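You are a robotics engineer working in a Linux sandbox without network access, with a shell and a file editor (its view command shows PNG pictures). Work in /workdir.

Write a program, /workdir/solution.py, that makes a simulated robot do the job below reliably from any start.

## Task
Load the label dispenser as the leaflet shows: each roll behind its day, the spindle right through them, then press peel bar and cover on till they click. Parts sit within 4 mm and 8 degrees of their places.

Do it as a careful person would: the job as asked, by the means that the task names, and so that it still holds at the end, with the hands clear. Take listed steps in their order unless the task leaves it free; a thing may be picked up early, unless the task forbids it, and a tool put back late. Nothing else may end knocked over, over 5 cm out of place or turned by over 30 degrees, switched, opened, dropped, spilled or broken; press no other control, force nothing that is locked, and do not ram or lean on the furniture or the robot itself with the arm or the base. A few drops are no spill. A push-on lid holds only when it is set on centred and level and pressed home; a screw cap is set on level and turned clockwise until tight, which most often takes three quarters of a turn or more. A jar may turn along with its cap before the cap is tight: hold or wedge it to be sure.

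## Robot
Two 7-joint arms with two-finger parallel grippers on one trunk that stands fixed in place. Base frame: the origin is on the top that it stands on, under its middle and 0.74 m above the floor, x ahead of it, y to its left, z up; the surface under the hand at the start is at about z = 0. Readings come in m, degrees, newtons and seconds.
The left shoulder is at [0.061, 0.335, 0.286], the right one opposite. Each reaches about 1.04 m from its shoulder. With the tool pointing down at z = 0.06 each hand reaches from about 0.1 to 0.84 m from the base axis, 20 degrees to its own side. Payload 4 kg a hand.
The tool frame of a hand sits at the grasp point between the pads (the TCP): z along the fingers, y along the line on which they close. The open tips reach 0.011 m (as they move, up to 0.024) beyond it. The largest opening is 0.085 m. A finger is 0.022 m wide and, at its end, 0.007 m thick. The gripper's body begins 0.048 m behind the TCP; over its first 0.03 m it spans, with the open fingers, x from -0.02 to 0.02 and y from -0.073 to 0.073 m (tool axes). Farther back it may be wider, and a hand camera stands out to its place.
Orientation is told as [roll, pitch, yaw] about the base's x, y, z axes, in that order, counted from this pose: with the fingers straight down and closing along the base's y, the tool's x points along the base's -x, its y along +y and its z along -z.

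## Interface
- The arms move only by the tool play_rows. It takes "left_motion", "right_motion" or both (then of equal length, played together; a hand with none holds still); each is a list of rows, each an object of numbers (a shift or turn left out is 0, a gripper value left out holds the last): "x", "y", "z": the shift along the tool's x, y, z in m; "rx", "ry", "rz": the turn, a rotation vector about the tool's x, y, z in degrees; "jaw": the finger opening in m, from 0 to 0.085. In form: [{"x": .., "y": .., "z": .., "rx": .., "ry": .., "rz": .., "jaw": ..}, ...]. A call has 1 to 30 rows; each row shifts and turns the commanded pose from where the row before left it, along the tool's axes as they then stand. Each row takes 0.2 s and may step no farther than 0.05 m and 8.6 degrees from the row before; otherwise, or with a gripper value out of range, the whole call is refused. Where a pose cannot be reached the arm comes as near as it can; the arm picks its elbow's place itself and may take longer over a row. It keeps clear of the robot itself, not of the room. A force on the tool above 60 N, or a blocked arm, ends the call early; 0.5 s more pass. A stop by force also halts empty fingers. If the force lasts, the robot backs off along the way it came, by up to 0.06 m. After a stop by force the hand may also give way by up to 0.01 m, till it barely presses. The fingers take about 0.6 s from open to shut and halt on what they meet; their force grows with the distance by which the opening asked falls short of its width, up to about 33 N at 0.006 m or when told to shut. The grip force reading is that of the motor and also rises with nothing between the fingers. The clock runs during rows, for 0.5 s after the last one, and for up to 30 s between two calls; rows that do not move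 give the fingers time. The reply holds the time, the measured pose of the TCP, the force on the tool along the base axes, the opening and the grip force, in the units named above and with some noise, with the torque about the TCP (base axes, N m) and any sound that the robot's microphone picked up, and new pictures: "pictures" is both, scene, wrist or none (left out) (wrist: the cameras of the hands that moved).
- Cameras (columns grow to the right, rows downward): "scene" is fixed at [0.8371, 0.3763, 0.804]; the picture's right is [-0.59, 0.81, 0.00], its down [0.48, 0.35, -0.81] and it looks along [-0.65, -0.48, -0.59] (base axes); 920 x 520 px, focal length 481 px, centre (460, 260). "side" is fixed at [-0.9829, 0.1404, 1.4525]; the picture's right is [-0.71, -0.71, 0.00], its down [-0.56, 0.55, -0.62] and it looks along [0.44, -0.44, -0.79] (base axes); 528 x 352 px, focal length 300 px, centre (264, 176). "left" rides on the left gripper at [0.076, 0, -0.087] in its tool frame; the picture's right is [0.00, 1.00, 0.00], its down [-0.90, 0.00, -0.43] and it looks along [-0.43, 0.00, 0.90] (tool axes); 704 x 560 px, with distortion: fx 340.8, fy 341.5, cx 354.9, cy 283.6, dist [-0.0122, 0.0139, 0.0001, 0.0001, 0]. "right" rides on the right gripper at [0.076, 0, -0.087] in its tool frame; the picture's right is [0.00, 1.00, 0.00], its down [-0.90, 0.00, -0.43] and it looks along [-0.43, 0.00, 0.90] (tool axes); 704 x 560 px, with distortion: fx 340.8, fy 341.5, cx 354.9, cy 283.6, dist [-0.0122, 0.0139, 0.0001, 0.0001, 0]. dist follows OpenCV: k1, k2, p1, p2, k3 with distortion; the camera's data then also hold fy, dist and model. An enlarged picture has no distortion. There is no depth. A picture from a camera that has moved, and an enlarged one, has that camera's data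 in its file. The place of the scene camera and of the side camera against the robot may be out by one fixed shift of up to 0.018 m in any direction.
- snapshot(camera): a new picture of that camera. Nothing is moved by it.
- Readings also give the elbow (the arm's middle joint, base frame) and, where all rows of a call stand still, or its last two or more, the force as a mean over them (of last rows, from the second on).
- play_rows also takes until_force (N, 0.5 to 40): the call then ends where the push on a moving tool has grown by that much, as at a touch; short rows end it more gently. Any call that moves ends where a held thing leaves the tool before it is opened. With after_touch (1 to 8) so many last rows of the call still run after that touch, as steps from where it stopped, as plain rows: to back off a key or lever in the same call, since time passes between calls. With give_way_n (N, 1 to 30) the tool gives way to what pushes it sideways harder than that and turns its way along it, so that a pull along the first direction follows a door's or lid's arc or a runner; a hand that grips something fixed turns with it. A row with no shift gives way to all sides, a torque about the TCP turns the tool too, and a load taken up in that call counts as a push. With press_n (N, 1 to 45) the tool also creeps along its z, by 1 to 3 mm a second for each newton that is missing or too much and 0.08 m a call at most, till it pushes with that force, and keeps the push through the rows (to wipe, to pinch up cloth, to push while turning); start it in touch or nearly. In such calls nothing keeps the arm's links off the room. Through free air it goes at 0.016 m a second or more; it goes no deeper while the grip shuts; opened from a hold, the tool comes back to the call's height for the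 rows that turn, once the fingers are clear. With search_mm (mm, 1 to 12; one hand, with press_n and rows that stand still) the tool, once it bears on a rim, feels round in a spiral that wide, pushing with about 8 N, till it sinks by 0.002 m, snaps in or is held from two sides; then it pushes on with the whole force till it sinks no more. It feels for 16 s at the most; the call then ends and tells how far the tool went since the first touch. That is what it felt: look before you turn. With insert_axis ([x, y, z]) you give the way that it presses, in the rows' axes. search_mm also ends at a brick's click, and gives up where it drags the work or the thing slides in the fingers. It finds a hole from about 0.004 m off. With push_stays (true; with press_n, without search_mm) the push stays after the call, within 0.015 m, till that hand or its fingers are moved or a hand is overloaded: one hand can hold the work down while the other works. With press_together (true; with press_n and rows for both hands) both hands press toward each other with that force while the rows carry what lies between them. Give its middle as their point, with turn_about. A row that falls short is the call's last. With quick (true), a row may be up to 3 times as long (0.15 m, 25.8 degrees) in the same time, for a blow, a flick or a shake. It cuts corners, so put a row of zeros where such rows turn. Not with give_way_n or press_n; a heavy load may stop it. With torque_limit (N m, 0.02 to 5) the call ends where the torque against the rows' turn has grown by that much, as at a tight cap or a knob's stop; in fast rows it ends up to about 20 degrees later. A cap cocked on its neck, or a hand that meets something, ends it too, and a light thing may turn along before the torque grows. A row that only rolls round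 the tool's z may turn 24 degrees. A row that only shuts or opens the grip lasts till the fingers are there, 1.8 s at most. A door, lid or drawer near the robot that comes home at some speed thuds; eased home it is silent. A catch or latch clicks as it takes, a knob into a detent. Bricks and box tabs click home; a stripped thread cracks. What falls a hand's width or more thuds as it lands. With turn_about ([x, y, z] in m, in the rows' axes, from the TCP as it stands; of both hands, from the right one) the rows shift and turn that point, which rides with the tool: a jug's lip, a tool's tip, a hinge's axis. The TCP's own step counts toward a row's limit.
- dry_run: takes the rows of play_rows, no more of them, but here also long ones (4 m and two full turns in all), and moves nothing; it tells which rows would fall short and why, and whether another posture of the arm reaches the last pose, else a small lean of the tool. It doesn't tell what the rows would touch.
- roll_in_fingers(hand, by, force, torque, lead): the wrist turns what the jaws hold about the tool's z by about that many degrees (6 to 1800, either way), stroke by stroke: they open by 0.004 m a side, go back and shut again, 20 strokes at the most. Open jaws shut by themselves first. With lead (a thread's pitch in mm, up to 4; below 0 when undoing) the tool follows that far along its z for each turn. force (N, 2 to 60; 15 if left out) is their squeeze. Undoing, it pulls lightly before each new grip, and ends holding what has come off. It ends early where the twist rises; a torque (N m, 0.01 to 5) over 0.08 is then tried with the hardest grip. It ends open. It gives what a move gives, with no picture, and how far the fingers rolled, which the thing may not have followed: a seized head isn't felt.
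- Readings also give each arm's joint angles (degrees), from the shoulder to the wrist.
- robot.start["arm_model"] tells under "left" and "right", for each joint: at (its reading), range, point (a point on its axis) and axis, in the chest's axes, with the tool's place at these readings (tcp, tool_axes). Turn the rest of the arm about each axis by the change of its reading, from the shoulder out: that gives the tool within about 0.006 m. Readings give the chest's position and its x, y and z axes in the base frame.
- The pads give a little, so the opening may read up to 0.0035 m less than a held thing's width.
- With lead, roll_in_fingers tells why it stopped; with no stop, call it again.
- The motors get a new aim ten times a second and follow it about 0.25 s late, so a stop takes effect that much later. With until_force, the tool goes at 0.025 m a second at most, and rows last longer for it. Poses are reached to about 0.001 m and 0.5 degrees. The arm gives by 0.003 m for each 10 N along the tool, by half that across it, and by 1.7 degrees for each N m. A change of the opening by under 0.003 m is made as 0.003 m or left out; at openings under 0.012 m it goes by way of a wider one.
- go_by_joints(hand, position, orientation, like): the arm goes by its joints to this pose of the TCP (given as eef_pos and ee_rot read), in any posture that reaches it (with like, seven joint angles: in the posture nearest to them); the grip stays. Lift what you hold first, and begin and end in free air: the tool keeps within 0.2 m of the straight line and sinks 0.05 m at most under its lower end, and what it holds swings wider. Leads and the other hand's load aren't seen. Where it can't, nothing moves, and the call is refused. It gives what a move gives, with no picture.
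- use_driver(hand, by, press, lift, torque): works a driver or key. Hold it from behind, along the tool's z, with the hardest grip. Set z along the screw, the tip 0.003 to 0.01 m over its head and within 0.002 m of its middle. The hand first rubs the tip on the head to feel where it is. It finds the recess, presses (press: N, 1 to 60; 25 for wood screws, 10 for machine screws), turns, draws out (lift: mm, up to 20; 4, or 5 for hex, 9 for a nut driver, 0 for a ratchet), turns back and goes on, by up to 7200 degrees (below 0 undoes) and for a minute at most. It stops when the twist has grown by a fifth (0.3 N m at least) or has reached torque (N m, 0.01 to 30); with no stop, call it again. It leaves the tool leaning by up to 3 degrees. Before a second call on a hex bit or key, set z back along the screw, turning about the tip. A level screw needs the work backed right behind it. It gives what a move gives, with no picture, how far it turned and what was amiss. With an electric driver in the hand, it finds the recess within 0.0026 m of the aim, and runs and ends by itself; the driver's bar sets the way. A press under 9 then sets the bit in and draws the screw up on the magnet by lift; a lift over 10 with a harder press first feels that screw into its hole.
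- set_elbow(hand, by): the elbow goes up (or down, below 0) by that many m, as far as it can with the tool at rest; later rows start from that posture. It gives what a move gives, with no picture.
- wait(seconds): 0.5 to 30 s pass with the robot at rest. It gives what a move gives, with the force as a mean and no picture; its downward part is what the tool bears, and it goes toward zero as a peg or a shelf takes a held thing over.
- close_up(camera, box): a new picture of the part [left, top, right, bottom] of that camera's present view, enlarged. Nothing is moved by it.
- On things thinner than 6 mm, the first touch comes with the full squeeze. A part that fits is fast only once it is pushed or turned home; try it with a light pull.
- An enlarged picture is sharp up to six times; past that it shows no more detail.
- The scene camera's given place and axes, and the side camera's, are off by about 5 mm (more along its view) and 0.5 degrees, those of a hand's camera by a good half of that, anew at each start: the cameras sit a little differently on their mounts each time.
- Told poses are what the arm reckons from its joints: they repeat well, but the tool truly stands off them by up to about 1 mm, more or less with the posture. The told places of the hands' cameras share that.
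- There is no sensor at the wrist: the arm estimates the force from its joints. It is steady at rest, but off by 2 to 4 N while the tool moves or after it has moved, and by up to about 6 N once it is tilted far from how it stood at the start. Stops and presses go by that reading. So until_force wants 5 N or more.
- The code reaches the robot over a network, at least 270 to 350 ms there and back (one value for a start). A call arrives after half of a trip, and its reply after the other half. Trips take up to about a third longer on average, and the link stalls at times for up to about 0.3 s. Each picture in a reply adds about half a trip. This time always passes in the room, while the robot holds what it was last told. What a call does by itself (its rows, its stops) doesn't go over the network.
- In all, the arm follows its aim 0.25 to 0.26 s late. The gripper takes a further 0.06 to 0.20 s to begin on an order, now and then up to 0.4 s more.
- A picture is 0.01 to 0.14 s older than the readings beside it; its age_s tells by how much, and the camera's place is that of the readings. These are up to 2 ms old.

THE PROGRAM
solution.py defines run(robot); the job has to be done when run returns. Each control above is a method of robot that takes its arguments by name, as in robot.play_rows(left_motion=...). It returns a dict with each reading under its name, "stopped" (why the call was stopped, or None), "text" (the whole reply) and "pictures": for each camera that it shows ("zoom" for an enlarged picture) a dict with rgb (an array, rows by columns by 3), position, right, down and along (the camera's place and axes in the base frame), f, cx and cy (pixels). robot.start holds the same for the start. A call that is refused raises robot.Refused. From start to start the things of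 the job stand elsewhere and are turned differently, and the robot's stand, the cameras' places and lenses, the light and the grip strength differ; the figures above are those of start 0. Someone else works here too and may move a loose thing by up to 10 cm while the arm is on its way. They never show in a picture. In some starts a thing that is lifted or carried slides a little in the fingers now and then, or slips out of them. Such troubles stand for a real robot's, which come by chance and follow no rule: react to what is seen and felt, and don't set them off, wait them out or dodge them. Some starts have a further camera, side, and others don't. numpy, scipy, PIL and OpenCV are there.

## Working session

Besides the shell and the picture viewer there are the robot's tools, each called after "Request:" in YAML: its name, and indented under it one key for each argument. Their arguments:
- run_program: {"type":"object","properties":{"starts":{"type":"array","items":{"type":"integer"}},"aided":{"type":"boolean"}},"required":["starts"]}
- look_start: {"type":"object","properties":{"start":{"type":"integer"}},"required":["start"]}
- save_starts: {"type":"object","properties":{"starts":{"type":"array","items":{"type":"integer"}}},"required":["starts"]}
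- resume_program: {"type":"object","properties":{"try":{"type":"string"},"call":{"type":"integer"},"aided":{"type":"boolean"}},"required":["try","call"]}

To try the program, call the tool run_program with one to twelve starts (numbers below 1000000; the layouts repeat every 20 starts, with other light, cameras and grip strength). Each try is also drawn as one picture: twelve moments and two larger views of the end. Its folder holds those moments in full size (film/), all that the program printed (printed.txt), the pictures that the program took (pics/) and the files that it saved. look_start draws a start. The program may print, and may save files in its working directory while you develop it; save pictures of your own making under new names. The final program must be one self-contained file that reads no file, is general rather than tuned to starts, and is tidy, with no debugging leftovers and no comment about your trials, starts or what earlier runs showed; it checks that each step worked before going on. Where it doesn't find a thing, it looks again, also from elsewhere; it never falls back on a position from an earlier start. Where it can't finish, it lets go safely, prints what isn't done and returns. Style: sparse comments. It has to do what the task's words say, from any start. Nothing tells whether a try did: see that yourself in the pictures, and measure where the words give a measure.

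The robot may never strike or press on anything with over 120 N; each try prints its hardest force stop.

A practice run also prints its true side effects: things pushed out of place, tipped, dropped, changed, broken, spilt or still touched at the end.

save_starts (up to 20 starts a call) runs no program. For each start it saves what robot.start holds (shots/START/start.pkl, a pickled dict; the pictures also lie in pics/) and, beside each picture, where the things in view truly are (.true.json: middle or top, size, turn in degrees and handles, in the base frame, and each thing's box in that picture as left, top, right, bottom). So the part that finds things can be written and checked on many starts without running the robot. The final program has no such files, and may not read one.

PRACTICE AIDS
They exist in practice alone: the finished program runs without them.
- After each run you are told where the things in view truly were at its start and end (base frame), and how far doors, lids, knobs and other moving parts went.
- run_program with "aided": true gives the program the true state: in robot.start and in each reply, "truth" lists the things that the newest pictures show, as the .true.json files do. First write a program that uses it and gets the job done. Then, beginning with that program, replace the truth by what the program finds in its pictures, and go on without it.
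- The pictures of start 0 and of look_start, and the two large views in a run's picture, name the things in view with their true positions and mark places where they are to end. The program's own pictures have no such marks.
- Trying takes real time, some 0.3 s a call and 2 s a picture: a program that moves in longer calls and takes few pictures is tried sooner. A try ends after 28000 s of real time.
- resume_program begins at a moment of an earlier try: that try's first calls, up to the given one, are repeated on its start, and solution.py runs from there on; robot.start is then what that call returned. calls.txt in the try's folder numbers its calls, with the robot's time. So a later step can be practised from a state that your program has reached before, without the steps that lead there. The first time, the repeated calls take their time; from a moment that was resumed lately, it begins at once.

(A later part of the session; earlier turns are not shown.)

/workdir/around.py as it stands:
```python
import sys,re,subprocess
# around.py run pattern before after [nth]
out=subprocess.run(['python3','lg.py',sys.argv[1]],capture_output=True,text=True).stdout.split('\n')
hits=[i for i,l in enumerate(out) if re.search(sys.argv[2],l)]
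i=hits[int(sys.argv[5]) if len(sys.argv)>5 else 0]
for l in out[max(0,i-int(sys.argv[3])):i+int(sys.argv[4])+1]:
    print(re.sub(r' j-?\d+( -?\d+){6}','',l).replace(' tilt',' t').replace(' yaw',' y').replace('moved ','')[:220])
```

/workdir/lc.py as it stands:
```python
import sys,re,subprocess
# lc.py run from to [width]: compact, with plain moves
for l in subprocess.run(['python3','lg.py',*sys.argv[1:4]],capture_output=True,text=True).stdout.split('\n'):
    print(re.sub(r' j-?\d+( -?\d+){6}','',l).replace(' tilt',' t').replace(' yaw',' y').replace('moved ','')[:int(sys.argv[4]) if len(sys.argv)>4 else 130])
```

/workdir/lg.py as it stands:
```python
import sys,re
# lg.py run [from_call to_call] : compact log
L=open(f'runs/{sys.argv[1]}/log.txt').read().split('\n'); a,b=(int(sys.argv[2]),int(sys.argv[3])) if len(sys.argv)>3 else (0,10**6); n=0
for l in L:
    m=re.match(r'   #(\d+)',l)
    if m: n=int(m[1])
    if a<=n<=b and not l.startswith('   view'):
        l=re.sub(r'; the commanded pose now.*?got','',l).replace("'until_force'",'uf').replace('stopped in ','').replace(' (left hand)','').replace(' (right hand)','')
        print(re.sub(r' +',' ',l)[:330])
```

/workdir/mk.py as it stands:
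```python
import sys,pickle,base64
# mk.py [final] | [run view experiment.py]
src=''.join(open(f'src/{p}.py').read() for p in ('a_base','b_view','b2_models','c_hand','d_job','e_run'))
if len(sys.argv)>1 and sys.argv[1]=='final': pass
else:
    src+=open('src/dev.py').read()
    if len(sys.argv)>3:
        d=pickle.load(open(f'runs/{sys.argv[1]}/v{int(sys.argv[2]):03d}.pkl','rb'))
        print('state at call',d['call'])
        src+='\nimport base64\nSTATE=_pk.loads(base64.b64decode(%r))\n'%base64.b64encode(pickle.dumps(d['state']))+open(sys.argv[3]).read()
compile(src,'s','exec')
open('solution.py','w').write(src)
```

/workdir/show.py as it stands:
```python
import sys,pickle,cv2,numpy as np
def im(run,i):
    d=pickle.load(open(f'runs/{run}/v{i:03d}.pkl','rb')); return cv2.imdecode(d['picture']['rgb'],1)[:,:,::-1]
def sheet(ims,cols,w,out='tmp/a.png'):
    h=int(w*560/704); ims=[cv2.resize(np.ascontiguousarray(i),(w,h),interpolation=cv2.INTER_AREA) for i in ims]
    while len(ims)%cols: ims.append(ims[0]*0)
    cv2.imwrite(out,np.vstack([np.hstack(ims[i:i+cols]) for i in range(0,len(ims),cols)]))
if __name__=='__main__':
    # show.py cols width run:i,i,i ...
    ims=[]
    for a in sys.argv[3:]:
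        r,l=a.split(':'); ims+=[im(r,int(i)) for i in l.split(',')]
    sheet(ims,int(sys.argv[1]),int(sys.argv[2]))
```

```bash
cd /workdir && python3 lc.py 024_start9 9 70
```

```text
 #9 t=476 r [ 336.3 -234.5 33.8] [-0.1, 0.1, -88.1] {uf: 7} F[3.4, 1.0, -0.7] w21.7 
fit peel bar in grasp v[4]: [ 338.5 -263.6 21.1] y -87.61 t -0.00 q=1.00 [-0.2 0.1 0.3 0. 0. 0. ]
 #11 t=477 r [ 336.4 -234.5 34.2] [0.0, 0.1, -87.6] F[3.4, 1.1, -0.3] w11.9 
 #12 t=479 r [ 336.8 -234.5 46.4] [0.0, 0.1, -87.6] F[2.7, -1.0, 0.0] w11.9 
 #13 t=480 r [ 336.8 -233.9 90.7] [0.0, 0.1, -87.6] F[1.2, 0.3, -1.3] w11.9 
 #14 t=483 r [ 226.9 -233. 90.6] [-3.3, -1.6, -90.4] F[2.9, -0.3, -0.3] w11.9 
 #15 t=487 r [227.3 60. 89.5] [-0.3, 0.2, -90.7] F[1.6, 1.3, -3.4] w11.9 
 #16 t=488 r [227.9 60.2 65.8] [-0.3, 0.2, -90.8] {uf: 7} F[2.6, 1.3, -2.5] w11.9 
fit peel bar in check_hold v[5]: [227.5 30.9 53.3] y -90.39 t -0.17 slid [ 1. 0.4 0.6 -0. 0. -0.1]
fit dispenser in check_dispenser v[5]: [255.5 31.5 8.1] y -89.84 t 0.00 q=0.62 [-0.8 -0.3 0.1 0. 0. 0.2]
 #18 t=490 r [226.1 59.5 59.6] [0.0, -3.1, -90.5] F[3.3, 1.0, -1.7] w11.9 
 #19 t=492 r [226.2 59.8 43.1] [0.0, -3.0, -90.4] {uf: 7} F[1.7, 0.9, -0.5] w11.9 
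 #20 t=494 r [226.1 62.4 44.1] [0.0, -3.1, -90.5] F[2.3, -4.6, 1.8] w11.9 
 #21 t=494 r [225.9 61.6 43. ] [-0.5, -0.6, -90.4] F[2.8, -2.5, 0.6] w11.9 
 #22 t=496 r [226.2 61.5 35.8] [-0.4, -0.3, -90.4] {uf: 8} F[3.5, -4.2, 2.7] w11.9 
 #23 t=499 r [226.4 60.7 34.4] [-0.1, -0.2, -90.4] {uf: 30} F[2.8, -2.6, 2.4] w11.9 heard: snap | row 11: TOUCH
 #24 t=500 r [226. 63.6 34.3] [-0.1, -0.2, -90.4] F[3.3, -0.6, 0.5] w18.5 
 #25 t=501 r [226.3 63.7 46.3] [-0.1, -0.1, -90.4] F[3.1, -0.8, -0.1] w18.5 
 #26 t=503 r [226.7 63.4 109.6] [-0.1, -0.1, -90.4] F[2.3, -0.3, -0.7] w18.5 
 #27 t=504 r [227. 64. 119.5] [-0.1, -0.1, -90.4] F[3.0, -0.8, -0.1] w18.5 
 #28 t=506 r [235.1 15.7 166. ] [0.1, 20.3, -90.2] F[1.7, 0.3, -1.1] w85.1 
fit dispenser in see_dispenser v[6]: [256. 30.8 8. ] y -89.71 t 0.00 q=0.88 [0.7 0.5 0. 0. 0. 0.1]
fit peel bar in sits v[6]: [226.2 29.8 22.4] y -90.09 t -1.20 q=0.93 [ 0.9 -0.3 -0.6 0. 1.2 -0.4]
 #30 t=510 r [ 405.1 -211.5 171.8] [-0.2, -2.4, -90.1] F[2.3, 1.0, 1.3] w85.1 
fit cover in inspect v[7]: [ 405.6 -260.8 34.9] y -87.59 t 0.30 q=1.00 [-2.3 -0.9 6.3 0. -0.2 0.2]
 #32 t=513 r [ 404.4 -290.7 184.6] [0.2, 25.2, -90.4] F[3.8, -1.1, -1.5] w85.1 
fit cover in inspect v[7, 8]: [ 405.6 -261.8 33.2] y -87.55 t 1.63 side -0.0 q=1.00
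 #34 t=516 r [ 405.2 -261.7 103.4] [-0.4, 0.0, -88.0] F[2.9, -0.8, -0.3] w77.3 
 #35 t=518 r [ 404.8 -262. 68.9] [-0.4, 0.0, -88.0] {uf: 7} F[3.7, 0.0, -0.8] w77.3 
fit cover in grasp v[9]: [ 405.3 -260.8 35.5] y -87.65 t 0.03 q=1.00 [-1. -0.2 2.3 -0. -0. -0.1]
 #37 t=521 r [ 405.2 -261.1 30.8] [-0.4, 0.0, -87.9] {uf: 7} F[2.0, 0.8, -2.3] w77.3 
fit cover in grasp v[10]: [ 405.2 -260.5 35.4] y -87.51 t 0.05 q=1.00 [-0.3 -0.1 -0. 0. -0. 0.1]
 #39 t=523 r [ 405.2 -261.2 30.9] [-0.3, 0.0, -88.0] F[3.4, -0.1, -1.9] w62.6 
 #40 t=525 r [ 406. -260.9 43.2] [-0.3, 0.0, -88.0] F[3.5, -0.8, -2.8] w62.6 
 #41 t=527 r [ 405.8 -260.9 93.2] [-0.3, 0.0, -88.0] F[2.9, 0.4, -2.1] w35.3 row 5: the held thing left the tool (measured)
PRINT cover: it slipped out of the fingers
 #42 t=528 r [ 405. -260.6 140. ] [-0.3, 0.0, -88.0] F[2.3, -0.1, -2.6] w0.0 
 #43 t=531 r [ 449.6 -450.2 280.4] [0.0, 0.3, -90.1] F[2.7, -0.1, 0.4] w85.1 
 #44 t=536 l [244.2 33.5 164.2] [2.4, 16.5, 90.7] F[0.6, -1.1, 1.2] w85.1 
fit dispenser in see_dispenser v[11]: [257.3 29.5 7.8] y -90.13 t 0.00 q=0.90 [ 1.3 1.3 -0.2 0. 0. -0.4]
 #46 t=541 l [450.4 450.3 279.7] [0.0, 0.2, 90.1] F[0.8, -1.4, -0.1] w85.1 
 #47 t=545 r [ 404.7 -208.6 177.2] [0.0, -2.4, -90.0] F[3.0, -0.2, -0.8] w85.1 
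fit cover in inspect v[12]: [ 405.8 -260.3 33.2] y -87.61 t 0.05 q=0.00 [0. 0. 0. 0. 0. 0.]
 #49 t=548 r [ 389.5 -291.3 184.9] [0.3, 25.2, -89.7] F[2.7, -0.6, -3.0] w85.1 
 #50 t=550 r [ 389.3 -290.9 183.9] [-0.1, 25.6, -89.9] F[2.4, -1.4, -2.5] w85.1 
fit cover in inspect v[12, 13]: [ 390. -262.2 32.8] y -86.52 t 1.85 side -0.0 q=0.99
 #52 t=553 r [ 389.8 -262.7 102.9] [0.0, 0.1, -86.6] F[3.4, -0.5, 0.5] w77.3 
 #53 t=555 r [ 389.8 -262.2 68.4] [0.0, 0.1, -86.6] {uf: 7} F[0.5, -1.0, -0.8] w77.3 
fit cover in grasp v[14]: [ 389.8 -260.8 35.3] y -86.61 t 0.03 q=1.00 [-1.4 -0.2 2.5 0. -0. -0.1]
 #55 t=558 r [ 389.8 -260.9 30.4] [0.0, 0.1, -86.6] {uf: 7} F[1.0, 0.8, -1.4] w77.3 
fit cover in grasp v[15]: [ 389.6 -260.5 35.3] y -86.55 t 0.05 q=1.00 [-0.3 -0.1 0. -0. -0. 0.1]
 #57 t=560 r [ 390.1 -260.5 31.1] [0.0, 0.0, -86.6] F[1.0, 1.6, -1.1] w63.3 
 #58 t=562 r [ 389.6 -260.8 43. ] [0.0, 0.1, -86.7] F[1.7, 1.0, -0.9] w63.3 
 #59 t=564 r [ 390.1 -260.9 93.8] [0.1, 0.1, -86.7] F[1.2, -0.5, -1.7] w63.3 
 #60 t=565 r [ 389.8 -260.9 101.2] [0.1, 0.0, -86.6] F[1.4, 0.3, -1.3] w63.3 
 #61 t=567 r [ 283. -260.2 100.9] [0.0, 0.1, -90.1] F[2.0, -1.2, -1.2] w63.3 
 #62 t=571 r [284.2 29.4 100.4] [-0.1, 0.1, -90.1] F[2.3, -1.7, -2.0] w63.3 
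fit cover in check_hold v[16]: [284.2 29.8 104.6] y -89.94 t -0.04 slid [ 0.6 0.2 -0.1 -0. 0. 0.1]
fit dispenser in check_dispenser v[16]: [256.1 30.9 7.8] y -90.02 t 0.00 q=0.72 [-1.4 -1.2 0. 0. 0. 0.1]
 #64 t=573 r [282.6 31.2 92.1] [-0.1, 0.1, -90.1] F[2.2, -1.1, -2.3] w63.3 
 #65 t=575 r [282.6 31.2 71.4] [0.0, 0.0, -90.1] {uf: 8} F[2.6, -1.1, -0.5] w63.3 
 #66 t=578 r [282.1 31.5 69.9] [0.0, 0.3, -90.1] {uf: 30} F[2.4, -2.2, -3.3] w62.6 heard: snap | row 11: TOUCH
 #67 t=580 r [282.1 31.5 69.8] [0.0, 0.3, -90.1] F[2.8, -2.0, -2.2] w69.3 
 #68 t=581 r [282.7 31.1 82.4] [0.1, 0.3, -90.1] F[2.6, -1.7, -2.7] w69.3 
 #69 t=583 r [282.4 31.4 144.9] [0.1, 0.4, -90.1] F[2.6, 1.0, -1.3] w69.3 
 #70 t=585 r [235.8 15. 167. ] [0.1, 20.2, -90.1] F[3.8, -1.1, -1.2] w85.1 
fit dispenser in see_dispenser v[17]: [256.3 30.7 7.8] y -89.71 t 0.00 q=0.90 [ 0.1 0.2 -0.2 0. 0. 0.3]
fit cover in sits v[17]: [282.2 31.1 75. ] y -89.92 t 0.17 q=0.95 [-0.3 -0.3 -0.3 0. -0.2 -0.2]
cpu 2 s
```

```bash
cd /workdir && python3 mk.py
```

```text
(no output)
```

Request:
run_program:
  starts: [12,13,14,15,16,17,18,19]
  aided: true

```text
start 12: the program ran to its end; ended at 628 s after 336 calls; force stops 0; side effects: none; picture: runs/025_start12/film.png
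truly, at the start (base frame, m): label dispenser middle [0.274, 0.101, 0.032], turned 120.0 degrees; monday label roll middle [0.247, 0.36, 0.034], turned 0.0 degrees; tuesday label roll middle [0.333, 0.276, 0.034], turned 0.0 degrees; wednesday label roll middle [0.333, 0.444, 0.034], turned 0.0 degrees; thursday label roll middle [0.247, 0.304, 0.034], turned 0.0 degrees; friday label roll middle [0.333, 0.388, 0.034], turned 0.0 degrees; saturday label roll middle [0.247, 0.416, 0.034], turned 0.0 degrees; sunday label roll middle [0.333, 0.332, 0.034], turned 0.0 degrees; roll spindle middle [0.314, -0.202, 0.021], turned 180.0 degrees; peel bar middle [0.348, -0.2, 0.023], turned -90.0 degrees; dispenser cover middle [0.415, -0.2, 0.025], turned -90.0 degrees; label dispenser leaflet middle [0.582, 0.04, 0.133], turned -90.0 degrees; parts rest middle [0.373, -0.2, 0.01], turned -90.0 degrees; roll board middle [0.29, 0.36, 0.007], turned -90.0 degrees; rinse pipe middle [0.52, 0.45, -0.155], turned -90.0 degrees
truly, at the end (base frame, m): label dispenser middle [0.256, 0.096, 0.032], turned -90.0 degrees; monday label roll middle [0.283, 0.187, 0.036], turned 0.0 degrees; tuesday label roll middle [0.283, 0.157, 0.035], turned 180.0 degrees; wednesday label roll middle [0.283, 0.127, 0.035], turned 180.0 degrees; thursday label roll middle [0.283, 0.097, 0.036], turned 0.0 degrees; friday label roll middle [0.282, 0.067, 0.035], turned 180.0 degrees; saturday label roll middle [0.282, 0.037, 0.036], turned 0.0 degrees; sunday label roll middle [0.282, 0.007, 0.035], turned 180.0 degrees; roll spindle middle [0.283, 0.082, 0.034], turned 180.0 degrees; peel bar middle [0.227, 0.096, 0.023], turned -90.0 degrees; dispenser cover middle [0.283, 0.096, 0.065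], turned -90.0 degrees; green t-shirt middle [0.392, -0.627, 0.044], its own corners (two of the hem, then the upper outer ends) [[0.297, -0.637, 0.005], [0.402, -0.608, 0.002], [0.312, -0.757, 0.012], [0.322, -0.567, 0.001]], the middle of its top edge [0.503, -0.66, 0.005], 12% lying open; roll board middle [0.289, 0.36, 0.007], turned -90.0 degrees; parts rest middle [0.373, -0.2, 0.01], turned -90.0 degrees; rinse pipe middle [0.52, 0.45, -0.155], turned -90.0 degrees
dispenser: it has been moved

start 13: the program ran to its end; ended at 867 s after 497 calls; force stops 0; side effects: none; picture: runs/025_start13/film.png
truly, at the start (base frame, m): label dispenser middle [0.289, 0.144, 0.032], turned -72.0 degrees; monday label roll middle [0.257, 0.416, 0.034], turned -5.0 degrees; tuesday label roll middle [0.335, 0.325, 0.034], turned -5.0 degrees; wednesday label roll middle [0.349, 0.493, 0.034], turned -5.0 degrees; thursday label roll middle [0.252, 0.36, 0.034], turned -5.0 degrees; friday label roll middle [0.345, 0.437, 0.034], turned -5.0 degrees; saturday label roll middle [0.261, 0.472, 0.034], turned -5.0 degrees; sunday label roll middle [0.34, 0.381, 0.034], turned -5.0 degrees; roll spindle middle [0.304, -0.164, 0.021], turned -177.0 degrees; peel bar middle [0.338, -0.16, 0.023], turned -87.0 degrees; dispenser cover middle [0.405, -0.157, 0.025], turned -87.0 degrees; label dispenser leaflet middle [0.583, 0.139, 0.133], turned -89.0 degrees; parts rest middle [0.363, -0.159, 0.01], turned -87.0 degrees; roll board middle [0.299, 0.413, 0.007], turned -95.0 degrees
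truly, at the end (base frame, m): label dispenser middle [0.256, 0.156, 0.032], turned -90.0 degrees; monday label roll middle [0.283, 0.246, 0.035], turned -180.0 degrees; tuesday label roll middle [0.283, 0.216, 0.035], turned 180.0 degrees; wednesday label roll middle [0.283, 0.187, 0.035], turned -180.0 degrees; thursday label roll middle [0.283, 0.066, 0.036], turned 0.0 degrees; friday label roll middle [0.283, 0.126, 0.035], turned -180.0 degrees; saturday label roll middle [0.283, 0.156, 0.035], turned 0.0 degrees; sunday label roll middle [0.34, 0.381, 0.034], turned -5.0 degrees; roll spindle middle [0.304, -0.164, 0.021], turned -177.0 degrees; peel bar middle [0.338, -0.16, 0.023], turned -87.0 degrees; dispenser cover middle [0.405, -0.157, 0.025], turned -87.0 degrees; green t-shirt middle [0.392, -0.578, 0.044], its own corners (two of the hem, then the upper outer ends) [[0.297, -0.587, 0.005], [0.402, -0.558, 0.002], [0.311, -0.707, 0.012], [0.322, -0.518, 0.001]], the middle of its top edge [0.503, -0.61, 0.005], 12% lying open; roll board middle [0.299, 0.413, 0.007], turned -95.0 degrees; label dispenser leaflet middle [0.583, 0.139, 0.133], turned -89.0 degrees; parts rest middle [0.363, -0.159, 0.01], turned -87.0 degrees; rinse pipe middle [0.52, 0.5, -0.155], turned -90.0 degrees
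dispenser: it has been moved
Saturday roll: it has shifted in the fingers
Thursday roll: it has shifted in the fingers
Thursday roll: it has shifted in the fingers
Thursday roll: it has shifted in the fingers
Saturday roll: it has shifted in the fingers
Saturday roll: it has shifted in the fingers
Saturday roll: it has shifted in the fingers
Saturday roll: it has shifted in the fingers
Saturday roll: it has shifted in the fingers
Not done: Saturday roll, spindle, peel bar, cover

start 14: the program ran to its end; ended at 641 s after 343 calls; force stops 0; side effects: none; picture: runs/025_start14/film.png
truly, at the start (base frame, m): label dispenser middle [0.259, 0.054, 0.032], turned -97.0 degrees; monday label roll middle [0.253, 0.312, 0.034], turned 4.0 degrees; tuesday label roll middle [0.345, 0.234, 0.034], turned 4.0 degrees; wednesday label roll middle [0.333, 0.402, 0.034], turned 4.0 degrees; thursday label roll middle [0.257, 0.256, 0.034], turned 4.0 degrees; friday label roll middle [0.337, 0.346, 0.034], turned 4.0 degrees; saturday label roll middle [0.249, 0.368, 0.034], turned 4.0 degrees; sunday label roll middle [0.341, 0.29, 0.034], turned 4.0 degrees; roll spindle middle [0.304, -0.284, 0.021], turned -174.0 degrees; peel bar middle [0.337, -0.279, 0.023], turned -84.0 degrees; dispenser cover middle [0.404, -0.272, 0.025], turned -84.0 degrees; label dispenser leaflet middle [0.541, 0.125, 0.133], turned -91.0 degrees; roll board middle [0.296, 0.315, 0.007], turned -86.0 degrees; parts rest middle [0.362, -0.276, 0.01], turned -84.0 degrees; pipe rest middle [0.52, 0.4, -0.173], turned -90.0 degrees
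truly, at the end (base frame, m): label dispenser middle [0.265, -0.002, 0.032], turned -89.0 degrees; monday label roll middle [0.29, 0.089, 0.036], turned 1.0 degrees; tuesday label roll middle [0.291, 0.058, 0.035], turned 1.0 degrees; wednesday label roll middle [0.292, 0.028, 0.035], turned 1.0 degrees; thursday label roll middle [0.292, -0.002, 0.036], turned 1.0 degrees; friday label roll middle [0.293, -0.032, 0.035], turned 1.0 degrees; saturday label roll middle [0.293, -0.062, 0.036], turned 1.0 degrees; sunday label roll middle [0.294, -0.092, 0.035], turned -179.0 degrees; roll spindle middle [0.292, -0.016, 0.034], turned -179.0 degrees; peel bar middle [0.236, -0.002, 0.023], turned -89.0 degrees; dispenser cover middle [0.292, -0.001, 0.065], turned -89.0 degrees; green t-shirt middle [0.392, -0.678, 0.044], its own corners (two of the hem, then the upper outer ends) [[0.297, -0.687, 0.005], [0.402, -0.658, 0.002], [0.311, -0.807, 0.012], [0.322, -0.618, 0.001]], the middle of its top edge [0.503, -0.71, 0.005], 12% lying open; parts rest middle [0.364, -0.276, 0.01], turned -84.0 degrees; roll board middle [0.296, 0.315, 0.007], turned -86.0 degrees; label dispenser leaflet middle [0.541, 0.125, 0.133], turned -91.0 degrees
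truly, parts that move: brown delivery carton back bottom flap turns from 90 (shut) to 0 (open) degrees: 0 at the start, 0 to 0 on the way, 0 at the end; brown delivery carton left bottom flap turns from 90 (shut) to 0 (open) degrees: 0 at the start, 0 to 0 on the way, 0 at the end
cover: the right arm did not get there
cover: the right arm did not get there

start 15: the program ran to its end; ended at 594 s after 318 calls; force stops 0; side effects: none; picture: runs/025_start15/film.png
truly, at the start (base frame, m): label dispenser middle [0.276, 0.034, 0.032], turned 103.0 degrees; monday label roll middle [0.248, 0.312, 0.034], turned 1.0 degrees; tuesday label roll middle [0.336, 0.23, 0.034], turned 1.0 degrees; wednesday label roll middle [0.333, 0.398, 0.034], turned 1.0 degrees; thursday label roll middle [0.249, 0.256, 0.034], turned 1.0 degrees; friday label roll middle [0.334, 0.342, 0.034], turned 1.0 degrees; saturday label roll middle [0.247, 0.368, 0.034], turned 1.0 degrees; sunday label roll middle [0.335, 0.286, 0.034], turned 1.0 degrees; roll spindle middle [0.306, -0.305, 0.021], turned 178.0 degrees; peel bar middle [0.341, -0.304, 0.023], turned -92.0 degrees; dispenser cover middle [0.399, -0.318, 0.025], turned 92.0 degrees; label dispenser leaflet middle [0.574, 0.018, 0.133], turned -91.0 degrees; roll board middle [0.291, 0.313, 0.007], turned -89.0 degrees; parts rest middle [0.366, -0.305, 0.01], turned -92.0 degrees
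truly, at the end (base frame, m): label dispenser middle [0.254, 0.031, 0.032], turned -91.0 degrees; monday label roll middle [0.283, 0.121, 0.036], turned -1.0 degrees; tuesday label roll middle [0.282, 0.09, 0.035], turned 179.0 degrees; wednesday label roll middle [0.282, 0.061, 0.035], turned 179.0 degrees; thursday label roll middle [0.281, 0.031, 0.036], turned -1.0 degrees; friday label roll middle [0.281, 0.0, 0.035], turned 179.0 degrees; saturday label roll middle [0.281, -0.029, 0.036], turned -1.0 degrees; sunday label roll middle [0.28, -0.059, 0.035], turned 179.0 degrees; roll spindle middle [0.281, 0.017, 0.034], turned 179.0 degrees; peel bar middle [0.225, 0.032, 0.023], turned -91.0 degrees; dispenser cover middle [0.281, 0.031, 0.065], turned 89.0 degrees; parts rest middle [0.366, -0.305, 0.01], turned -92.0 degrees; green t-shirt middle [0.392, -0.677, 0.044], its own corners (two of the hem, then the upper outer ends) [[0.297, -0.687, 0.005], [0.402, -0.658, 0.002], [0.312, -0.807, 0.012], [0.322, -0.617, 0.001]], the middle of its top edge [0.503, -0.71, 0.005], 12% lying open; roll board middle [0.291, 0.313, 0.007], turned -89.0 degrees; rinse pipe middle [0.52, 0.4, -0.155], turned -90.0 degrees

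start 16: the program ran to its end; ended at 905 s after 481 calls; force stops 0; side effects: none; picture: runs/025_start16/film.png
truly, at the start (base frame, m): label dispenser middle [0.251, -0.065, 0.032], turned -103.0 degrees; monday label roll middle [0.246, 0.214, 0.034], turned 2.0 degrees; tuesday label roll middle [0.335, 0.133, 0.034], turned 2.0 degrees; wednesday label roll middle [0.329, 0.301, 0.034], turned 2.0 degrees; thursday label roll middle [0.248, 0.158, 0.034], turned 2.0 degrees; friday label roll middle [0.331, 0.245, 0.034], turned 2.0 degrees; saturday label roll middle [0.244, 0.27, 0.034], turned 2.0 degrees; sunday label roll middle [0.333, 0.189, 0.034], turned 2.0 degrees; roll spindle middle [0.309, -0.399, 0.021], turned 178.0 degrees; peel bar middle [0.344, -0.397, 0.023], turned -92.0 degrees; dispenser cover middle [0.411, -0.4, 0.025], turned -92.0 degrees; label dispenser leaflet middle [0.542, 0.0, 0.133], turned -102.0 degrees; roll board middle [0.289, 0.216, 0.007], turned -88.0 degrees; parts rest middle [0.369, -0.398, 0.01], turned -92.0 degrees
truly, at the end (base frame, m): label dispenser middle [0.256, -0.065, 0.032], turned -90.0 degrees; monday label roll middle [0.284, 0.024, 0.035], turned 0.0 degrees; tuesday label roll middle [0.284, -0.006, 0.035], turned 179.0 degrees; wednesday label roll middle [0.283, -0.036, 0.035], turned 4.0 degrees; thursday label roll middle [0.283, -0.065, 0.035], turned 179.0 degrees; friday label roll middle [0.283, -0.096, 0.035], turned 0.0 degrees; saturday label roll middle [0.283, -0.126, 0.036], turned 0.0 degrees; sunday label roll middle [0.283, -0.155, 0.035], turned 0.0 degrees; roll spindle middle [0.283, -0.079, 0.034], turned 180.0 degrees; peel bar middle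 [0.344, -0.397, 0.023], turned -92.0 degrees; dispenser cover middle [0.411, -0.4, 0.025], turned -92.0 degrees; parts rest middle [0.369, -0.398, 0.01], turned -92.0 degrees; roll board middle [0.29, 0.216, 0.007], turned -88.0 degrees; green t-shirt middle [0.392, -0.777, 0.044], its own corners (two of the hem, then the upper outer ends) [[0.297, -0.787, 0.005], [0.402, -0.758, 0.002], [0.312, -0.907, 0.012], [0.322, -0.717, 0.001]], the middle of its top edge [0.503, -0.81, 0.005], 12% lying open
spindle: it does not go right home
spindle: the fingers met something
spindle: it has been moved
spindle: it has been moved
spindle: it has been moved
Not done: spindle, peel bar, cover

start 17: the program ran to its end; ended at 581 s after 313 calls; force stops 0; side effects: none; picture: runs/025_start17/film.png
truly, at the start (base frame, m): label dispenser middle [0.268, -0.011, 0.032], turned 7.0 degrees; monday label roll middle [0.236, 0.3, 0.034], turned 4.0 degrees; tuesday label roll middle [0.328, 0.222, 0.034], turned 4.0 degrees; wednesday label roll middle [0.317, 0.389, 0.034], turned 4.0 degrees; thursday label roll middle [0.24, 0.244, 0.034], turned 4.0 degrees; friday label roll middle [0.32, 0.333, 0.034], turned 4.0 degrees; saturday label roll middle [0.233, 0.356, 0.034], turned 4.0 degrees; sunday label roll middle [0.324, 0.278, 0.034], turned 4.0 degrees; roll spindle middle [0.307, -0.264, 0.021], turned -178.0 degrees; peel bar middle [0.341, -0.26, 0.023], turned -88.0 degrees; dispenser cover middle [0.408, -0.258, 0.025], turned -88.0 degrees; label dispenser leaflet middle [0.574, 0.042, 0.133], turned -93.0 degrees; parts rest middle [0.366, -0.26, 0.01], turned -88.0 degrees; roll board middle [0.279, 0.303, 0.007], turned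 -86.0 degrees
truly, at the end (base frame, m): label dispenser middle [0.256, 0.028, 0.032], turned -90.0 degrees; monday label roll middle [0.283, 0.119, 0.036], turned 0.0 degrees; tuesday label roll middle [0.283, 0.089, 0.035], turned 180.0 degrees; wednesday label roll middle [0.283, 0.059, 0.035], turned 180.0 degrees; thursday label roll middle [0.283, 0.029, 0.036], turned 0.0 degrees; friday label roll middle [0.283, -0.001, 0.035], turned 180.0 degrees; saturday label roll middle [0.283, -0.031, 0.036], turned 0.0 degrees; sunday label roll middle [0.283, -0.061, 0.035], turned 180.0 degrees; roll spindle middle [0.283, 0.014, 0.034], turned 180.0 degrees; peel bar middle [0.227, 0.028, 0.023], turned -90.0 degrees; dispenser cover middle [0.283, 0.028, 0.065], turned -90.0 degrees; green t-shirt middle [0.392, -0.678, 0.044], its own corners (two of the hem, then the upper outer ends) [[0.297, -0.687, 0.005], [0.402, -0.658, 0.002], [0.311, -0.807, 0.012], [0.322, -0.618, 0.001]], the middle of its top edge [0.503, -0.71, 0.005], 12% lying open; parts rest middle [0.366, -0.26, 0.01], turned -88.0 degrees; roll board middle [0.279, 0.303, 0.007], turned -86.0 degrees

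start 18: the program ran to its end; ended at 335 s after 151 calls; force stops 0; side effects: none; picture: runs/025_start18/film.png
truly, at the start (base frame, m): label dispenser middle [0.257, 0.055, 0.032], turned -136.0 degrees; monday label roll middle [0.244, 0.306, 0.034], turned 1.0 degrees; tuesday label roll middle [0.332, 0.224, 0.034], turned 1.0 degrees; wednesday label roll middle [0.329, 0.392, 0.034], turned 1.0 degrees; thursday label roll middle [0.245, 0.25, 0.034], turned 1.0 degrees; friday label roll middle [0.33, 0.336, 0.034], turned 1.0 degrees; saturday label roll middle [0.244, 0.362, 0.034], turned 1.0 degrees; sunday label roll middle [0.331, 0.28, 0.034], turned 1.0 degrees; roll spindle middle [0.316, -0.272, 0.021], turned 180.0 degrees; peel bar middle [0.35, -0.27, 0.023], turned -90.0 degrees; dispenser cover middle [0.417, -0.27, 0.025], turned -90.0 degrees; label dispenser leaflet middle [0.571, 0.118, 0.133], turned -97.0 degrees; roll board middle [0.287, 0.307, 0.007], turned -89.0 degrees; parts rest middle [0.375, -0.27, 0.01], turned -90.0 degrees
truly, at the end (base frame, m): label dispenser middle [0.255, 0.032, 0.032], turned -90.0 degrees; monday label roll middle [0.282, 0.123, 0.036], turned 0.0 degrees; tuesday label roll middle [0.332, 0.221, 0.025], turned 91.0 degrees; wednesday label roll middle [0.329, 0.392, 0.034], turned 1.0 degrees; thursday label roll middle [0.245, 0.25, 0.034], turned 1.0 degrees; friday label roll middle [0.33, 0.336, 0.034], turned 1.0 degrees; saturday label roll middle [0.244, 0.362, 0.034], turned 1.0 degrees; sunday label roll middle [0.331, 0.28, 0.034], turned 1.0 degrees; roll spindle middle [0.316, -0.272, 0.021], turned 180.0 degrees; peel bar middle [0.35, -0.27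, 0.023], turned -90.0 degrees; dispenser cover middle [0.417, -0.27, 0.025], turned -90.0 degrees; green t-shirt middle [0.392, -0.677, 0.044], its own corners (two of the hem, then the upper outer ends) [[0.297, -0.687, 0.005], [0.402, -0.658, 0.002], [0.312, -0.807, 0.012], [0.322, -0.617, 0.001]], the middle of its top edge [0.503, -0.71, 0.005], 12% lying open; parts rest middle [0.375, -0.27, 0.01], turned -90.0 degrees; roll board middle [0.287, 0.307, 0.007], turned -89.0 degrees; label dispenser leaflet middle [0.571, 0.118, 0.133], turned -97.0 degrees; rinse pipe middle [0.52, 0.4, -0.155], turned -90.0 degrees
Tuesday roll: it has shifted in the fingers
Tuesday roll: it has been moved
Tuesday roll: the fingers met something
Tuesday roll: the fingers met something
Tuesday roll: the fingers met something
Not done: Tuesday roll, Wednesday roll, Thursday roll, Friday roll, Saturday roll, Sunday roll, spindle, peel bar, cover

start 19: the program ran to its end; ended at 608 s after 320 calls; force stops 0; side effects: none; picture: runs/025_start19/film.png
truly, at the start (base frame, m): label dispenser middle [0.277, -0.017, 0.032], turned -123.0 degrees; monday label roll middle [0.25, 0.269, 0.034], turned -2.0 degrees; tuesday label roll middle [0.333, 0.183, 0.034], turned -2.0 degrees; wednesday label roll middle [0.339, 0.35, 0.034], turned -2.0 degrees; thursday label roll middle [0.248, 0.213, 0.034], turned -2.0 degrees; friday label roll middle [0.337, 0.294, 0.034], turned -2.0 degrees; saturday label roll middle [0.252, 0.325, 0.034], turned -2.0 degrees; sunday label roll middle [0.335, 0.238, 0.034], turned -2.0 degrees; roll spindle middle [0.316, -0.322, 0.021], turned 180.0 degrees; peel bar middle [0.35, -0.32, 0.023], turned -90.0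 degrees; dispenser cover middle [0.417, -0.32, 0.025], turned -90.0 degrees; label dispenser leaflet middle [0.576, 0.068, 0.133], turned -94.0 degrees; parts rest middle [0.375, -0.32, 0.01], turned -90.0 degrees; roll board middle [0.293, 0.268, 0.007], turned -92.0 degrees
truly, at the end (base frame, m): label dispenser middle [0.256, -0.019, 0.032], turned -90.0 degrees; monday label roll middle [0.283, 0.07, 0.036], turned 0.0 degrees; tuesday label roll middle [0.283, 0.041, 0.035], turned 180.0 degrees; wednesday label roll middle [0.283, 0.01, 0.035], turned 180.0 degrees; thursday label roll middle [0.283, -0.02, 0.036], turned 0.0 degrees; friday label roll middle [0.283, -0.05, 0.035], turned 180.0 degrees; saturday label roll middle [0.283, -0.08, 0.036], turned 0.0 degrees; sunday label roll middle [0.283, -0.11, 0.035], turned 0.0 degrees; roll spindle middle [0.283, -0.033, 0.034], turned 180.0 degrees; peel bar middle [0.227, -0.019, 0.023], turned -90.0 degrees; dispenser cover middle [0.283, -0.019, 0.065], turned -90.0 degrees; parts rest middle [0.375, -0.32, 0.01], turned -90.0 degrees; green t-shirt middle [0.392, -0.727, 0.044], its own corners (two of the hem, then the upper outer ends) [[0.297, -0.737, 0.005], [0.402, -0.708, 0.002], [0.312, -0.857, 0.012], [0.322, -0.667, 0.001]], the middle of its top edge [0.503, -0.76, 0.005], 12% lying open; roll board middle [0.293, 0.268, 0.007], turned -92.0 degrees; label dispenser leaflet middle [0.576, 0.068, 0.133], turned -94.0 degrees; end bung middle [0.395, 0.457, -0.165], turned -180.0 degrees
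```

```bash
cd /workdir && grep -n "Thursday\|Saturday" runs/025_start13/log.txt | grep -v "grasp" | head -12 | cut -c1-140; grep "Tuesday" runs/025_start18/log.txt | head -8 | cut -c1-140
```

```text
176:fit Thursday roll in inspect v[45]: [261.1 471.6  34.5] yaw 84.75 tilt -0.01 q=0.90 moved [-0.6  0.9  1.2 -0.   0.4  0.2]
179:fit Thursday roll in inspect v[45, 46]: [261.  471.7  34.3] yaw 84.76 tilt -0.05 side 0.0 q=0.84
193:fit Thursday roll in check_hold v[49]: [282.2 155.5  97.3] yaw -90.38 tilt -0.13 slid [-0.1  0.9 -0.5  0.   0.  -0.1]
203:fit Thursday roll in sits v[50]: [282.3 156.1  35.8] yaw -90.17 tilt -0.83 q=0.75 moved [-0.3  0.   0.4  0.   0.8  0.2]
236:fit Saturday roll in inspect v[57]: [262.  472.3  33. ] yaw 84.79 tilt 0.02 q=0.00 moved [0. 0. 0. 0. 0. 0.]
254:fit Saturday roll in inspect v[65]: [283.2 160.9  29.7] yaw 88.82 tilt 3.71 q=0.82 moved [ 5.3 -2.7 -3.9 -0.  -4.4 -0.4]
258:fit Saturday roll in inspect v[65, 66]: [282.5 156.9  34.5] yaw 89.40 tilt 1.28 side 0.0 q=0.76
272:PRINT Saturday roll: it has shifted in the fingers
285:fit Saturday roll in inspect v[71]: [283.1 162.2  29.3] yaw 88.73 tilt 4.11 q=0.70 moved [ 5.3 -0.5 -5.1  0.  -4.1 -0.7]
288:fit Saturday roll in inspect v[71, 72]: [282.3 157.4  35.1] yaw 89.45 tilt 1.11 side -0.0 q=0.73
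302:fit Saturday roll in check_hold v[75]: [281.5  93.4  92.5] yaw -90.47 tilt -0.11 slid [ 3.   1.  -6.1  0.   0.   0.1]
312:fit Saturday roll in sits v[76]: [283.8  96.7  36.5] yaw -90.72 tilt 0.05 q=0.74 moved [-0.9  2.1  1.1  0.  -0.  -0.3]
fit Tuesday roll in inspect v[22]: [331.4 222.4  34.4] yaw 90.66 tilt 0.31 q=0.89 moved [-1.1 -1.6  7.4  0.   0.3  0.1]
fit Tuesday roll in inspect v[22, 23]: [331.4 222.7  33.9] yaw 90.64 tilt 0.19 side 0.0 q=0.86
fit Tuesday roll in grasp v[24]: [331.8 222.3  33.9] yaw -89.35 tilt -0.16 q=0.88 moved [ 0.3  0.4 -0.  -0.   0.2  0. ]
fit Tuesday roll in grasp v[25]: [331.5 222.5  33.9] yaw -89.40 tilt -0.22 q=0.87 moved [-0.2 -0.3 -0.  -0.   0.1 -0. ]
PRINT Tuesday roll: it has shifted in the fingers
fit Tuesday roll in inspect v[28]: [330.1 227.2  19.5] yaw 95.27 tilt -8.83 q=0.27 moved [  4.6   1.3 -14.5  -0.    8.8   4.6]
fit Tuesday roll in inspect v[28, 29]: [331.4 219.9  25.9] yaw -87.89 tilt -89.71 side -0.0 q=0.93
fit Tuesday roll in grasp v[30]: [331.5 220.5  25.5] yaw 9.29 tilt 89.62 q=0.34 moved [-0.4  0.2 -0.5  0.  -0.  -0.4]
```

```bash
cd /workdir && python3 show.py 3 500 025_start13:45,49,57 025_start18:25,26,29 && python3 around.py 025_start18 "Tuesday roll: it has shifted" 9 9 | cut -c1-130
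```

```text
 #80 t=178 l [330.6 223.4 81.3] [0.3, -0.1, 90.9] {uf: 7} F[2.6, -0.3, 0.8] w68.0 
fit Tuesday roll in grasp v[24]: [331.8 222.3 33.9] y -89.35 t -0.16 q=0.88 [ 0.3 0.4 -0. -0. 0.2 0. ]
 #82 t=181 l [331.6 221.9 42.2] [0.2, -0.1, 90.9] {uf: 7} F[1.9, -1.9, 0.8] w68.0 
fit Tuesday roll in grasp v[25]: [331.5 222.5 33.9] y -89.40 t -0.22 q=0.87 [-0.2 -0.3 -0. -0. 0.1 -0. ]
 #84 t=184 l [331.6 221.9 42.1] [0.2, -0.1, 90.9] F[1.9, -1.9, 0.9] w51.7 
 #85 t=185 l [331.8 221.5 54.1] [0.2, -0.1, 90.9] F[1.4, -2.4, -3.1] w51.7 
 #86 t=187 l [331.6 221.6 104.5] [0.2, -0.1, 90.9] F[2.5, -1.4, -2.6] w51.7 
 #87 t=188 l [331.9 221.4 107.2] [0.2, -0.1, 91.0] F[2.2, -1.2, -3.0] w51.7 
 #88 t=191 l [282.5 90.1 107. ] [0.3, 0.2, 90.5] F[2.6, -1.1, -0.6] w51.7 
PRINT Tuesday roll: it has shifted in the fingers
 #90 t=193 l [282.5 90. 115.5] [0.2, 0.2, 90.5] F[2.6, -1.4, -2.4] w51.7 
 #91 t=196 l [331.7 222.4 115. ] [0.1, -0.2, 91.0] F[-0.1, -4.5, 0.2] w51.7 
 #92 t=199 l [331.6 222.6 52.8] [0.1, -0.2, 90.9] {uf: 7} F[2.8, -1.8, -0.2] w51.7 row 15: TOUCH
 #93 t=201 l [331.5 222.5 52.4] [0.1, -0.2, 90.9] {uf: 7} F[3.3, -1.9, -1.6] w51.7 row 3: TOUCH
 #94 t=202 l [331.6 222.5 52.3] [0.1, -0.2, 91.0] F[3.3, -1.8, -1.4] w62.3 
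 #95 t=203 l [331. 222.7 64.8] [0.1, -0.2, 91.0] F[2.1, -1.6, -1.8] w62.7 
 #96 t=205 l [331.6 222.1 128.2] [0.0, -0.2, 90.9] F[1.2, -0.1, -3.8] w62.7 
 #97 t=206 l [330.7 221.9 140.3] [0.1, -0.2, 91.0] F[2.2, -0.5, -2.2] w62.7 
 #98 t=209 l [242. 34.2 171.6] [3.7, 13.9, 91.3] F[2.1, 0.9, 0.5] w85.1 
```

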